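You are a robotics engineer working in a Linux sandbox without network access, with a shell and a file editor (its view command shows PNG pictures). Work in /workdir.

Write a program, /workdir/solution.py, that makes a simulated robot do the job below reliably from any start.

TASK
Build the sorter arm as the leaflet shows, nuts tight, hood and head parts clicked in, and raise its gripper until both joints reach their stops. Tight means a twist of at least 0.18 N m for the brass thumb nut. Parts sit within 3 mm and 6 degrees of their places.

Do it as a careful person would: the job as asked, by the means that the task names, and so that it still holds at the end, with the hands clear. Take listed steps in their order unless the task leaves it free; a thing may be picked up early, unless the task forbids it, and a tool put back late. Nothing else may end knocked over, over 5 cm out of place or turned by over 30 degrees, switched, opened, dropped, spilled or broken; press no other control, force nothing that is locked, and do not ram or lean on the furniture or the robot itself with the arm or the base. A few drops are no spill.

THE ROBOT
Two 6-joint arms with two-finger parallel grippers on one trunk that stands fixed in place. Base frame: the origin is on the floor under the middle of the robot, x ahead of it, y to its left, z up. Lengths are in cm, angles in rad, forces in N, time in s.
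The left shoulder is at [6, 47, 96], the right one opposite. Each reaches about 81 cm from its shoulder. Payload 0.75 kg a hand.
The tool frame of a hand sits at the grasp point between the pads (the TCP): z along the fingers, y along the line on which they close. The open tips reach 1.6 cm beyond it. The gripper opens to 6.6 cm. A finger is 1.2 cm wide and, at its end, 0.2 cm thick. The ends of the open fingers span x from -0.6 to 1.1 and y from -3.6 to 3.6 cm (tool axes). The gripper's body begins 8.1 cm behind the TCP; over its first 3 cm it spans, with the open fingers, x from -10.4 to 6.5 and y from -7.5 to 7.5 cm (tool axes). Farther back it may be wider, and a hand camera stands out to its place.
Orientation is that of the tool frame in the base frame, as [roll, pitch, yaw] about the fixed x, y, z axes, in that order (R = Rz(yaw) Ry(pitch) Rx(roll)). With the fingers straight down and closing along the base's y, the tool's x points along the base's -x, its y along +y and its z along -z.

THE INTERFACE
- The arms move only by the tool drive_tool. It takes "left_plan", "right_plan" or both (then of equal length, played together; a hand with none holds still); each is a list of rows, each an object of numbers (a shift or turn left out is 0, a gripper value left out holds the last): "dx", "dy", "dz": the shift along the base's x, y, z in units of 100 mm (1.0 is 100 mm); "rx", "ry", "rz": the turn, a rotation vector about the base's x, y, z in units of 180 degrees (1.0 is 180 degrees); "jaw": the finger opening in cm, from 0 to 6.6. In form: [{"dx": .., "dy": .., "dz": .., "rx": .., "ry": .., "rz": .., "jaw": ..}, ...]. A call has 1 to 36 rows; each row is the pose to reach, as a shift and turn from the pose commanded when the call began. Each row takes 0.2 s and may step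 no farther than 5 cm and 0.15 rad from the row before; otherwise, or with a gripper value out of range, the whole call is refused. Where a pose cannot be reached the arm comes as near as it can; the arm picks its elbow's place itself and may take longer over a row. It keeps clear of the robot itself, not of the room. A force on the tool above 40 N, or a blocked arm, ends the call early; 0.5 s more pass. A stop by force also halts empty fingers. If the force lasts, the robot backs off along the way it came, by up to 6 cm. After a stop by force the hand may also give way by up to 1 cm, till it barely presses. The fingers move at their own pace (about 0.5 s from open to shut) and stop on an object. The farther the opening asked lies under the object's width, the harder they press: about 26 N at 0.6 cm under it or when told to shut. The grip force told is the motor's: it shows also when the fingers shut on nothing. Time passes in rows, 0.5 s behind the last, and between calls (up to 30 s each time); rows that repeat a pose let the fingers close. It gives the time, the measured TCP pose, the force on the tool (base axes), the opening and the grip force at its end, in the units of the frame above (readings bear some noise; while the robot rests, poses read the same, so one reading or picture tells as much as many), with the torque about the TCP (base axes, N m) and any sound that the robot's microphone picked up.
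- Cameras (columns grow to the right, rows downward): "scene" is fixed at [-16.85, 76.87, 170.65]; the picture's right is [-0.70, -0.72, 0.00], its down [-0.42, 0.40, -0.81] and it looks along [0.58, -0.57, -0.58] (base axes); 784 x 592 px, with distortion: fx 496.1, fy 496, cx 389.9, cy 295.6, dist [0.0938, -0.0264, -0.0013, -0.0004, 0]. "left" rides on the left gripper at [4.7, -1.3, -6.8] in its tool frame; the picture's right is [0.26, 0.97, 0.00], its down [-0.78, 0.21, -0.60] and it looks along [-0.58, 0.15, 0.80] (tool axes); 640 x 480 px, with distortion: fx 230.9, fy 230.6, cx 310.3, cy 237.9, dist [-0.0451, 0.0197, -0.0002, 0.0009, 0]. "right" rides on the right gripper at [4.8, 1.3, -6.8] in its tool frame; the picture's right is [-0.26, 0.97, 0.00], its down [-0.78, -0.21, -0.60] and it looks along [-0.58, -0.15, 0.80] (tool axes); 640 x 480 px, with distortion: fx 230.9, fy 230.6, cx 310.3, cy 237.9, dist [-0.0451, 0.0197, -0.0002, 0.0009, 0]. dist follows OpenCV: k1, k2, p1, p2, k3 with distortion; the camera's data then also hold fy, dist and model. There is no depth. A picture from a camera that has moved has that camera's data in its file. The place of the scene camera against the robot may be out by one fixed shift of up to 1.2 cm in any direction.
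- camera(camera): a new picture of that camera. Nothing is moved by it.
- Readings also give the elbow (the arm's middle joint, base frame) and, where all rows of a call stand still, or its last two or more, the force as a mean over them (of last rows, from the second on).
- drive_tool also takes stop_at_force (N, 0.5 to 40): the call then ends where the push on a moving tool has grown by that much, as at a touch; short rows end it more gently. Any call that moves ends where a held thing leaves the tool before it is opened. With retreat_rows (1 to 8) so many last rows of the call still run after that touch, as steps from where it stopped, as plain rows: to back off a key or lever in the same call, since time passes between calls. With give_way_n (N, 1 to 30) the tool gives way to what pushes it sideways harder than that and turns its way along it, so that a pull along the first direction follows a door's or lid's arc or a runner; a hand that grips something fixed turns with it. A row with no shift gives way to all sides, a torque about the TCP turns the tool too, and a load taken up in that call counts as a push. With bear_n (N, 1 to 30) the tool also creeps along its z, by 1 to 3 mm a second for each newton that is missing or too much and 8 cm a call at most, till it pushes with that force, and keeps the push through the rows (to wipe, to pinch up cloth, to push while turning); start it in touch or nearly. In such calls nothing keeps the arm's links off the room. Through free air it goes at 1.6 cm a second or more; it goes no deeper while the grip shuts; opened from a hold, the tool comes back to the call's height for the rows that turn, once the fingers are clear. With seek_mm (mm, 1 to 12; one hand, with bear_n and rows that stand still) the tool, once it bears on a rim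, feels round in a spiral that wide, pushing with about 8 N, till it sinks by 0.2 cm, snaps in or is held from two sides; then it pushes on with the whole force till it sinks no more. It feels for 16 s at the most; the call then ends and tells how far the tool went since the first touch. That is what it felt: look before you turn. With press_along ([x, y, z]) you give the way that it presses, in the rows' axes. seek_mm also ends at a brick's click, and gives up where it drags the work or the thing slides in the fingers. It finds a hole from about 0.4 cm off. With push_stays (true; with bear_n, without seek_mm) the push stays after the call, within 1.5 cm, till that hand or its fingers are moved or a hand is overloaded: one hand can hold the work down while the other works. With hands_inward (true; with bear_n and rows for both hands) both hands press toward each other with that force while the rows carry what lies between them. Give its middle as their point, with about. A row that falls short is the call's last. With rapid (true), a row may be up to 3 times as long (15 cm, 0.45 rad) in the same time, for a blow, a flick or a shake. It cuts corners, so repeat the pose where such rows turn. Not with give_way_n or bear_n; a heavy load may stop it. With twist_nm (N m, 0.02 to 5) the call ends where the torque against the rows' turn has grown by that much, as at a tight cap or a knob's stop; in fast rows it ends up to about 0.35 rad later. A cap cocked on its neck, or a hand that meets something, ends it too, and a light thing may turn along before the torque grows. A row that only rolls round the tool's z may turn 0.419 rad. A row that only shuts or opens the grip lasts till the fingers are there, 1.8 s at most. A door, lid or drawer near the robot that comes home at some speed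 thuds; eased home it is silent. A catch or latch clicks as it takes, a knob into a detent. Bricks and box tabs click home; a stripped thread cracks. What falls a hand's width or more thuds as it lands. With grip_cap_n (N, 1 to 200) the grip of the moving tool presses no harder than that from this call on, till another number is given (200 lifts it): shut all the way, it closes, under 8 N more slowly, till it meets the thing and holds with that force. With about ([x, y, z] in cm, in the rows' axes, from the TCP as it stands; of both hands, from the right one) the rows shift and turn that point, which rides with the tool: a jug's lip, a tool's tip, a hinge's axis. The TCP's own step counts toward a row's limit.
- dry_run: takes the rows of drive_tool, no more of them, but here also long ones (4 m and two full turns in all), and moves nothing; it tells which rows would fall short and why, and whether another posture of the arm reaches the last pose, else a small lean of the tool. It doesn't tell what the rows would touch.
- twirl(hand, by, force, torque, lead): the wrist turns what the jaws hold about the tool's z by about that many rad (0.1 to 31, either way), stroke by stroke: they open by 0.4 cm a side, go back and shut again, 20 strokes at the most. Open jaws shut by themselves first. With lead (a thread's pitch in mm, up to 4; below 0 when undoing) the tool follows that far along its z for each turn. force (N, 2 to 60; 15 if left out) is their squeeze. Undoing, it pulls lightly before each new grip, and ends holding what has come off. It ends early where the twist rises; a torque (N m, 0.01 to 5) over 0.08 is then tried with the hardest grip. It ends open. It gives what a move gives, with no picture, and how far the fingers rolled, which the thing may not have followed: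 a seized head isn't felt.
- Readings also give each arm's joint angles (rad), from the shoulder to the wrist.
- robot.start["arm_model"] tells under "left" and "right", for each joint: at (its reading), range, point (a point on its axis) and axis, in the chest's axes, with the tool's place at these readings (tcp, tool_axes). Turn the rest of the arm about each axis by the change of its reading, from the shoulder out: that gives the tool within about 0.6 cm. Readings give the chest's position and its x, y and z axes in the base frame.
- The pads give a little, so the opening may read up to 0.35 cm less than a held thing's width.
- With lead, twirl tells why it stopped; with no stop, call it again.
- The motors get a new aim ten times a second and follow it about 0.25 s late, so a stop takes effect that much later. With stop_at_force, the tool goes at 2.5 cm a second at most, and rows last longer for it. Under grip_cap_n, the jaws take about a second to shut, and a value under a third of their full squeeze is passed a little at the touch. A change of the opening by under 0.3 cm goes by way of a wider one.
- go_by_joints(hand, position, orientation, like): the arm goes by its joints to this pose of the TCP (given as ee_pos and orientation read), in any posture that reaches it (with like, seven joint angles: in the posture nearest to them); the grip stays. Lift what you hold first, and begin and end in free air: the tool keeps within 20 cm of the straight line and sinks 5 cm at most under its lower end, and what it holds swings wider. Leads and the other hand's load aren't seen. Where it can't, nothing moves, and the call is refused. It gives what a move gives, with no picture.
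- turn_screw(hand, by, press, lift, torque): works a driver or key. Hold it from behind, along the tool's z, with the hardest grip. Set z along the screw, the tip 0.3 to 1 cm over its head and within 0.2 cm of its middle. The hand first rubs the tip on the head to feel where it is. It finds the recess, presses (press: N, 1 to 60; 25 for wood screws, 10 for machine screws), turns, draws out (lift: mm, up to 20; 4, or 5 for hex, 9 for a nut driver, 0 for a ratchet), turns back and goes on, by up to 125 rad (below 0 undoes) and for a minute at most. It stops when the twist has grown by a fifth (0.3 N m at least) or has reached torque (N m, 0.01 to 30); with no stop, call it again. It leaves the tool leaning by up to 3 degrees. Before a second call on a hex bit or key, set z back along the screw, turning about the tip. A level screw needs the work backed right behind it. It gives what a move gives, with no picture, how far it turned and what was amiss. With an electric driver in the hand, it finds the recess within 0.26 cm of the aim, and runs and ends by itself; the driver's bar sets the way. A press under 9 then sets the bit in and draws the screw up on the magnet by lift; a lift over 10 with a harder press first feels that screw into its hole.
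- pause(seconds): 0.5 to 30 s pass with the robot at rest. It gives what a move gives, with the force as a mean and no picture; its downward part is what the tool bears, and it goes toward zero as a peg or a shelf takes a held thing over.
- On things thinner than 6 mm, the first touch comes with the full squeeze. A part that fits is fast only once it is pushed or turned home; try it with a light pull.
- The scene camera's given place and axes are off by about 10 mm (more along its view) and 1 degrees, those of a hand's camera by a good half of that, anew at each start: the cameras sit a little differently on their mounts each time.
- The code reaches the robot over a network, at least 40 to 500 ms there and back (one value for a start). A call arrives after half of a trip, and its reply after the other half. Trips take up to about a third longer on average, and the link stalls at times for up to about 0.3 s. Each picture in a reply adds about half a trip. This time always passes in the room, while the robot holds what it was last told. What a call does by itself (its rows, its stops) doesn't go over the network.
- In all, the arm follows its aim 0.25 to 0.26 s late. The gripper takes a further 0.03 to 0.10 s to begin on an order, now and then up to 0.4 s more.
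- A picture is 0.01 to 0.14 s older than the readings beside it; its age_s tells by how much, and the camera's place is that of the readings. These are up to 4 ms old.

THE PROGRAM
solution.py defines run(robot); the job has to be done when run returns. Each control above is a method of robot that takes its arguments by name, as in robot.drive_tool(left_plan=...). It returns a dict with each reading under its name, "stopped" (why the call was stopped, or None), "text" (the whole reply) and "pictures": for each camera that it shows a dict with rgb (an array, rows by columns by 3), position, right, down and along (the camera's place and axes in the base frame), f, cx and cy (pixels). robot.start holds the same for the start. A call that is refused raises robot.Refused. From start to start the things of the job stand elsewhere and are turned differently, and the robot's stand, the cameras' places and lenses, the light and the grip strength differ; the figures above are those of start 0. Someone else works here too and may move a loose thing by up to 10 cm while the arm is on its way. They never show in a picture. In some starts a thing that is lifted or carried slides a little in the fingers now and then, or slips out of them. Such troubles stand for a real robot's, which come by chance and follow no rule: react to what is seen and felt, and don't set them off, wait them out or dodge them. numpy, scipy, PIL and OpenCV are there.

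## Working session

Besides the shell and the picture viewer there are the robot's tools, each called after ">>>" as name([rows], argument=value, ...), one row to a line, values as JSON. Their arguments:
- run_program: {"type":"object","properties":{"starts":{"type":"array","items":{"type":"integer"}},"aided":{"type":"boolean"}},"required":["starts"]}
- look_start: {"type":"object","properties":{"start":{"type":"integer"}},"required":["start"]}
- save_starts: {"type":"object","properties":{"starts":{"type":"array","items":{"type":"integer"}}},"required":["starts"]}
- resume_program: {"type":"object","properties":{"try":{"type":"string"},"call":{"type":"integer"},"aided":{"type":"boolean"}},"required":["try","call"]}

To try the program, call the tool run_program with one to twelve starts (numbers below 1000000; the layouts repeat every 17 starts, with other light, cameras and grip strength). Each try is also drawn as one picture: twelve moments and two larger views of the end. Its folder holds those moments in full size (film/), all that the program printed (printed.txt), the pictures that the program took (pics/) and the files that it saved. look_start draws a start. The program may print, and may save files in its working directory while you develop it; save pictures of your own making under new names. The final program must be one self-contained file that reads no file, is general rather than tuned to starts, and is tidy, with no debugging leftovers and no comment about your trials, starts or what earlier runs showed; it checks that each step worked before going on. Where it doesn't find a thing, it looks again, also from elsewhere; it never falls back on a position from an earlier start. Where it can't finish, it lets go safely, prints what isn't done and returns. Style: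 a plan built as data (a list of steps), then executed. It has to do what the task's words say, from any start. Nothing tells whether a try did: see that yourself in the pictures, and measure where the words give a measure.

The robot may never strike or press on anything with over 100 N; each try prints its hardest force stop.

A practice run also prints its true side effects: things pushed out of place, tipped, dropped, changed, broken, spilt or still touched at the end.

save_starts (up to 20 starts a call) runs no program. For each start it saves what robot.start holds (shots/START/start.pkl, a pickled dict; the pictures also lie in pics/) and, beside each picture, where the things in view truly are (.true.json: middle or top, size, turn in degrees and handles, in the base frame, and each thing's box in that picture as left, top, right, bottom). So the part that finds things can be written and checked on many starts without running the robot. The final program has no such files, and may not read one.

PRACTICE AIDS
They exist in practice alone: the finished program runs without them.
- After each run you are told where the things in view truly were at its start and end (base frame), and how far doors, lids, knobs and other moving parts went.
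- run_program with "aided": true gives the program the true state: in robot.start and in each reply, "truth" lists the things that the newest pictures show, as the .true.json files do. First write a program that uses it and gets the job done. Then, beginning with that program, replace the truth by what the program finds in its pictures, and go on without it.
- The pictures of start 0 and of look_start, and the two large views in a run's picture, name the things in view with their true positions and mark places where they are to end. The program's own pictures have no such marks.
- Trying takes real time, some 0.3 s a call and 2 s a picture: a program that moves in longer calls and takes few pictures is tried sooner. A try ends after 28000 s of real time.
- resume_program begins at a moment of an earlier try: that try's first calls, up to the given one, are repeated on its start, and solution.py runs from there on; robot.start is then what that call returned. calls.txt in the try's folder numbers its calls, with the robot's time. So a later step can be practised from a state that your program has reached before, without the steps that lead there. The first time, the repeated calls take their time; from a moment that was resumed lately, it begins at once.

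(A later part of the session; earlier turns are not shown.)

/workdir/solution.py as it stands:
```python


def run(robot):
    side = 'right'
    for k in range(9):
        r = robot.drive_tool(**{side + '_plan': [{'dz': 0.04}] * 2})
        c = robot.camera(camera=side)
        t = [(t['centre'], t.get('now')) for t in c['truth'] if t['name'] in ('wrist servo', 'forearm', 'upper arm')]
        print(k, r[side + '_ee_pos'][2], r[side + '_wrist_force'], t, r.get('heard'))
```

```bash
cd /workdir; echo == 113; sed -n '/strap [lr]/,$p' runs/024_start113/notes.txt | cut -c1-140 | grep -v "roll q6\|shut q6" | head -100
```

```text
== 113
157 strap left -0/30 3.39 
165  at 0.91 [1.0 -2.2 -0.7|0.3 -0.0 0.4]
168  held 0.93 [0.0 -0.0 -0.1|-0.1 0.1 -0.2] -0.11
168 MARK 6 held
170   see 0.55 0.91 [0.5 -2.3 28.0|0.2 0.0 0.0] T[0.5 -2.2 28.5|t1 0.0] F-0
172   see 0.66 0.90 [0.6 -0.6 16.7|0.3 0.1 -0.1] T[0.5 -0.2 16.5|t1 0.0] F1
178   touch 0.78 0.86 [0.6 0.2 0.6|0.3 -0.3 0.0] T[0.5 -0.2 -0.5|t0 0.0] F6
182  done 0.87 [0.9 0.3 -0.4|0.1 0.1 -0.2] T[0.5 -0.2 -0.5|t0 0.0]
182 MARK 7 step
182 strap left -0/0 1.44 
189  at 0.89 [0.6 0.9 -1.7|0.1 -0.0 -0.0]
192  held 0.91 [-0.2 0.1 0.7|-0.1 -0.3 -0.0] -0.10
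192 MARK 7 held
195   see 0.78 0.88 [0.7 -1.1 28.9|0.0 -0.4 0.1] T[0.5 -1.8 28.5|t0 0.0] F2
198   see 0.60 0.87 [0.2 0.1 20.0|0.3 -0.2 0.1] T[0.5 0.2 19.5|t1 0.0] F0
203   touch 0.61 0.90 [0.8 0.9 0.2|0.5 -0.2 0.1] T[0.5 1.2 -0.5|t1 0.0] F9
207  done 0.93 [0.9 0.9 0.1|0.1 -0.3 0.1] T[0.5 1.2 -0.5|t0 0.0]
207 MARK 8 step
207 thumb nut left 30/15 2.23 
214  at 0.69 [0.6 -0.4 0.6|0.2 0.0 -0.1]
217  held 0.63 [0.2 0.1 0.3|-0.0 -0.0 -0.1] -0.09
217 MARK 8 held
219   see 0.83 0.70 [2.5 -1.1 16.3|0.1 -0.1 -0.6] T[2.0 -1.2 17.0|t0 3.0] F1
223   see 0.82 0.74 [-0.2 -0.2 5.2|-0.1 0.2 -0.1] T[0.0 -0.2 5.0|t0 4.0] F1
225   touch 0.82 0.77 [0.2 -0.1 0.3|0.1 0.1 -0.1] T[1.0 -0.2 0.0|t0 4.0] F8
225   on q6 2.57 tw 0.002 gap 2.45 [1.00 0.60 7.50] [0.65 0.28 12.70]
226   first q6 1.48 tw 0.038 gap 2.49 [-1.80 0.50 3.60] [0.17 0.52 10.03]
227   first q6 0.38 tw 0.018 gap 2.41 [0.50 0.90 7.70] [0.94 0.90 8.59]
228    ! stopped in row 3 (left hand): the torque grew by the amount asked; the commanded pose is now the measured one
229   first q6 0.09 tw 0.039 gap 2.38 [2.50 -2.20 -6.20] [1.23 0.20 7.25]
230   touch 0.33 0.96 [0.6 1.0 -1.6|1.4 -0.7 0.2] T[1.0 -0.2 0.0|t0 1.0] F-6
231   relaxed q6 0.09 tw 0.002 gap 2.38 [3.10 -2.00 -2.20] [1.23 0.30 7.25]
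232   pulled q6 0.10 tw -0.002 gap 2.38 [1.40 -1.90 -14.60] [0.12 -1.88 7.59]
233   touch None 0.93 [-0.6 -1.2 -1.2|0.8 -0.3 0.4] T[0.0 -1.2 0.0|t0 1.0] F-15
236 MARK 9 step
236 spin left 10.00
238  done 0.73 [-0.6 -0.3 4.1|0.0 -0.0 -0.1] T[0.0 -1.2 5.5|t0 1.0]
245  done 0.68 [-0.6 -0.2 4.2|0.0 -0.1 0.2] T[0.0 -1.2 5.5|t0 1.0]
253  done 0.67 [-0.5 -0.3 4.0|-0.0 -0.1 0.1] T[0.0 -1.2 4.5|t0 -3.0]
258    ! stopped in row 5 (left hand): the torque grew by the amount asked; the commanded pose is now the measured one
263  done 0.65 [-0.4 0.3 3.3|0.1 0.1 0.1] T[0.0 -0.2 4.5|t0 -4.0]
271  done 0.65 [-0.0 0.3 3.7|-0.1 -0.1 0.2] T[0.0 -0.2 4.5|t0 -3.0]
277  done 0.68 [-0.1 0.3 2.8|-0.1 -0.0 0.2] T[0.0 -0.2 3.5|t0 -3.0]
284  done 0.74 [-0.3 0.2 1.5|-0.0 -0.0 0.2] T[0.0 -0.2 3.5|t0 -2.0]
294  done 0.66 [-0.0 0.2 1.9|-0.1 -0.0 0.2] T[0.0 -0.2 2.5|t0 -2.0]
303  done 0.67 [-0.2 0.1 1.2|-0.1 -0.0 0.2] T[0.0 -0.2 2.5|t0 -2.0]
312  done 0.73 [-0.2 0.1 0.5|-0.0 -0.0 0.3] T[0.0 -0.2 2.5|t0 -3.0]
320  done 0.59 [0.1 0.0 0.9|-0.1 -0.1 0.3] T[0.0 -0.2 1.5|t0 -4.0]
327  done 0.68 [0.2 0.1 0.4|0.0 -0.1 0.3] T[0.0 -0.2 0.5|t0 -2.0]
330    ! stopped in row 4 (left hand): the held thing left the tool; the commanded pose is now the measured one
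335  done 0.64 [-0.1 0.5 -0.6|0.1 0.0 0.3] T[0.0 -0.2 0.5|t0 2.0]
339   tight 2.178 lag 0.007 tw 0.037 2.42 [-2.00 0.40 0.80]
340   tight 2.146 lag 0.006 tw 0.037 2.43 [3.20 -1.90 3.30]
341   tight 2.121 lag 0.010 tw 0.082 2.43 [3.00 -1.90 3.30]
342   tight 2.088 lag 0.008 tw 0.031 2.42 [-4.00 1.60 0.40]
343   tight 2.059 lag 0.009 tw 0.066 2.42 [0.20 -0.40 0.80]
344   tight 2.029 lag 0.009 tw 0.022 2.42 [-0.80 0.50 1.80]
345   tight 1.999 lag 0.009 tw 0.080 2.39 [-1.30 0.70 2.30]
346   tight 1.968 lag 0.008 tw 0.065 2.39 [-1.70 -0.20 2.50]
347   tight 1.938 lag 0.007 tw 0.066 2.39 [-1.00 -0.40 3.00]
348   tight 1.912 lag 0.012 tw 0.068 2.39 [-0.30 -1.40 3.10]
349   tight 1.883 lag 0.012 tw 0.070 2.39 [-1.50 0.10 2.90]
350   tight 1.848 lag 0.008 tw 0.092 2.39 [-3.90 1.20 1.60]
351   tight 1.817 lag 0.007 tw 0.071 2.39 [-3.20 1.10 1.40]
352   tight 1.793 lag 0.012 tw 0.075 2.39 [-2.00 0.50 1.60]
353   tight 1.759 lag 0.009 tw 0.041 2.39 [-7.60 4.20 -0.70]
354   tight 1.732 lag 0.011 tw 0.033 2.38 [-7.70 3.90 0.10]
355   tight 1.700 lag 0.010 tw 0.030 2.38 [-6.40 3.70 0.80]
356   tight 1.675 lag 0.014 tw 0.080 2.37 [-8.10 3.60 1.00]
363  done 0.68 [-0.3 0.6 -0.6|0.0 0.1 0.4] T[0.0 -0.2 0.5|t0 4.0]
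371  done 0.69 [-0.2 0.4 -0.9|-0.1 0.0 0.5] T[0.0 -0.2 0.5|t0 -4.0]
377    ! stopped in row 7 (left hand): the torque grew by the amount asked; the commanded pose is now the measured one
382  done 0.71 [-0.0 0.4 -1.8|-0.1 -0.0 0.6] T[0.0 -0.2 -0.5|t0 4.0]
387   tight 2.185 lag 0.014 tw 0.055 2.41 [3.80 -1.80 1.40]
388    ! stopped in row 5 (left hand): the held thing left the tool; the commanded pose is now the measured one
396  done 0.74 [0.3 1.1 -1.7|-0.2 0.0 0.6] T[0.8 -1.6 -0.5|t0 4.0]
402    ! stopped in row 5 (left hand): the torque grew by the amount asked; the commanded pose is now the measured one
407  done 0.59 [0.9 4.7 -1.1|-0.2 0.1 0.7] T[0.8 1.4 -0.5|t0 0.0]
411   tight 2.178 lag 0.011 tw 0.051 2.41 [7.20 -3.40 1.30]
412   tight 2.157 lag 0.020 tw 0.073 2.41 [7.20 -3.90 3.20]
413    ! stopped in row 5 (left hand): the held thing left the tool; the commanded pose is now the measured one
421  done 0.76 [1.6 7.4 -1.2|-0.2 0.1 0.7] T[0.5 -0.0 -0.5|t0 0.0]
421 TROUBLE thumb nut 1 tight the thumb nut is not seen on its stud
421 MARK 9 trouble
425  in seat? 0.94 [2.3 8.0 -0.1|-0.2 0.1 -0.0] T[0.5 -0.0 -0.5|t0 0.0]
425 thumb nut left -120/-10 3.16 
432  at 0.95 [-0.6 -0.0 0.6|0.1 0.2 0.1]
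435  held 0.91 [-0.9 0.2 1.2|-0.0 -0.0 0.1] -0.08
435 MARK 9 held
437 TROUBLE thumb nut 1 tight the base is not where it was
437 MARK 9 trouble
439 MARK 9 held
441   see None 0.76 [1.5 -2.5 17.8|-0.2 0.1 -0.1] T[0.9 -11.0 19.0|t0 2.0] F1
445   see None 0.86 [0.8 -0.6 7.1|-0.1 0.0 -0.2] T[-0.2 -8.1 8.0|t0 2.0] F3
447   touch None 0.85 [1.7 1.7 6.6|0.7 -0.4 -0.1] T[0.8 -7.0 8.0|t0 1.0] F13
452   see None 0.92 [-2.0 1.3 6.8|0.1 0.1 0.4] T[-3.2 -7.2 8.0|t0 2.0] F10
454   touch None 0.86 [-1.2 2.4 6.5|0.7 -0.4 0.1] T[-3.3 -6.2 8.0|t0 1.0] F13
457   see None 0.93 [-0.1 0.5 6.8|0.1 -0.1 -0.2] T[-1.2 -8.1 9.0|t1 1.0] F2
459   touch None 0.98 [0.4 1.3 6.6|0.6 -0.5 -0.2] T[-1.2 -8.1 8.0|t0 1.0] F14
464   see None 0.94 [-0.9 -0.1 6.8|0.2 0.0 0.2] T[-2.1 -8.9 8.0|t0 1.0] F8
```

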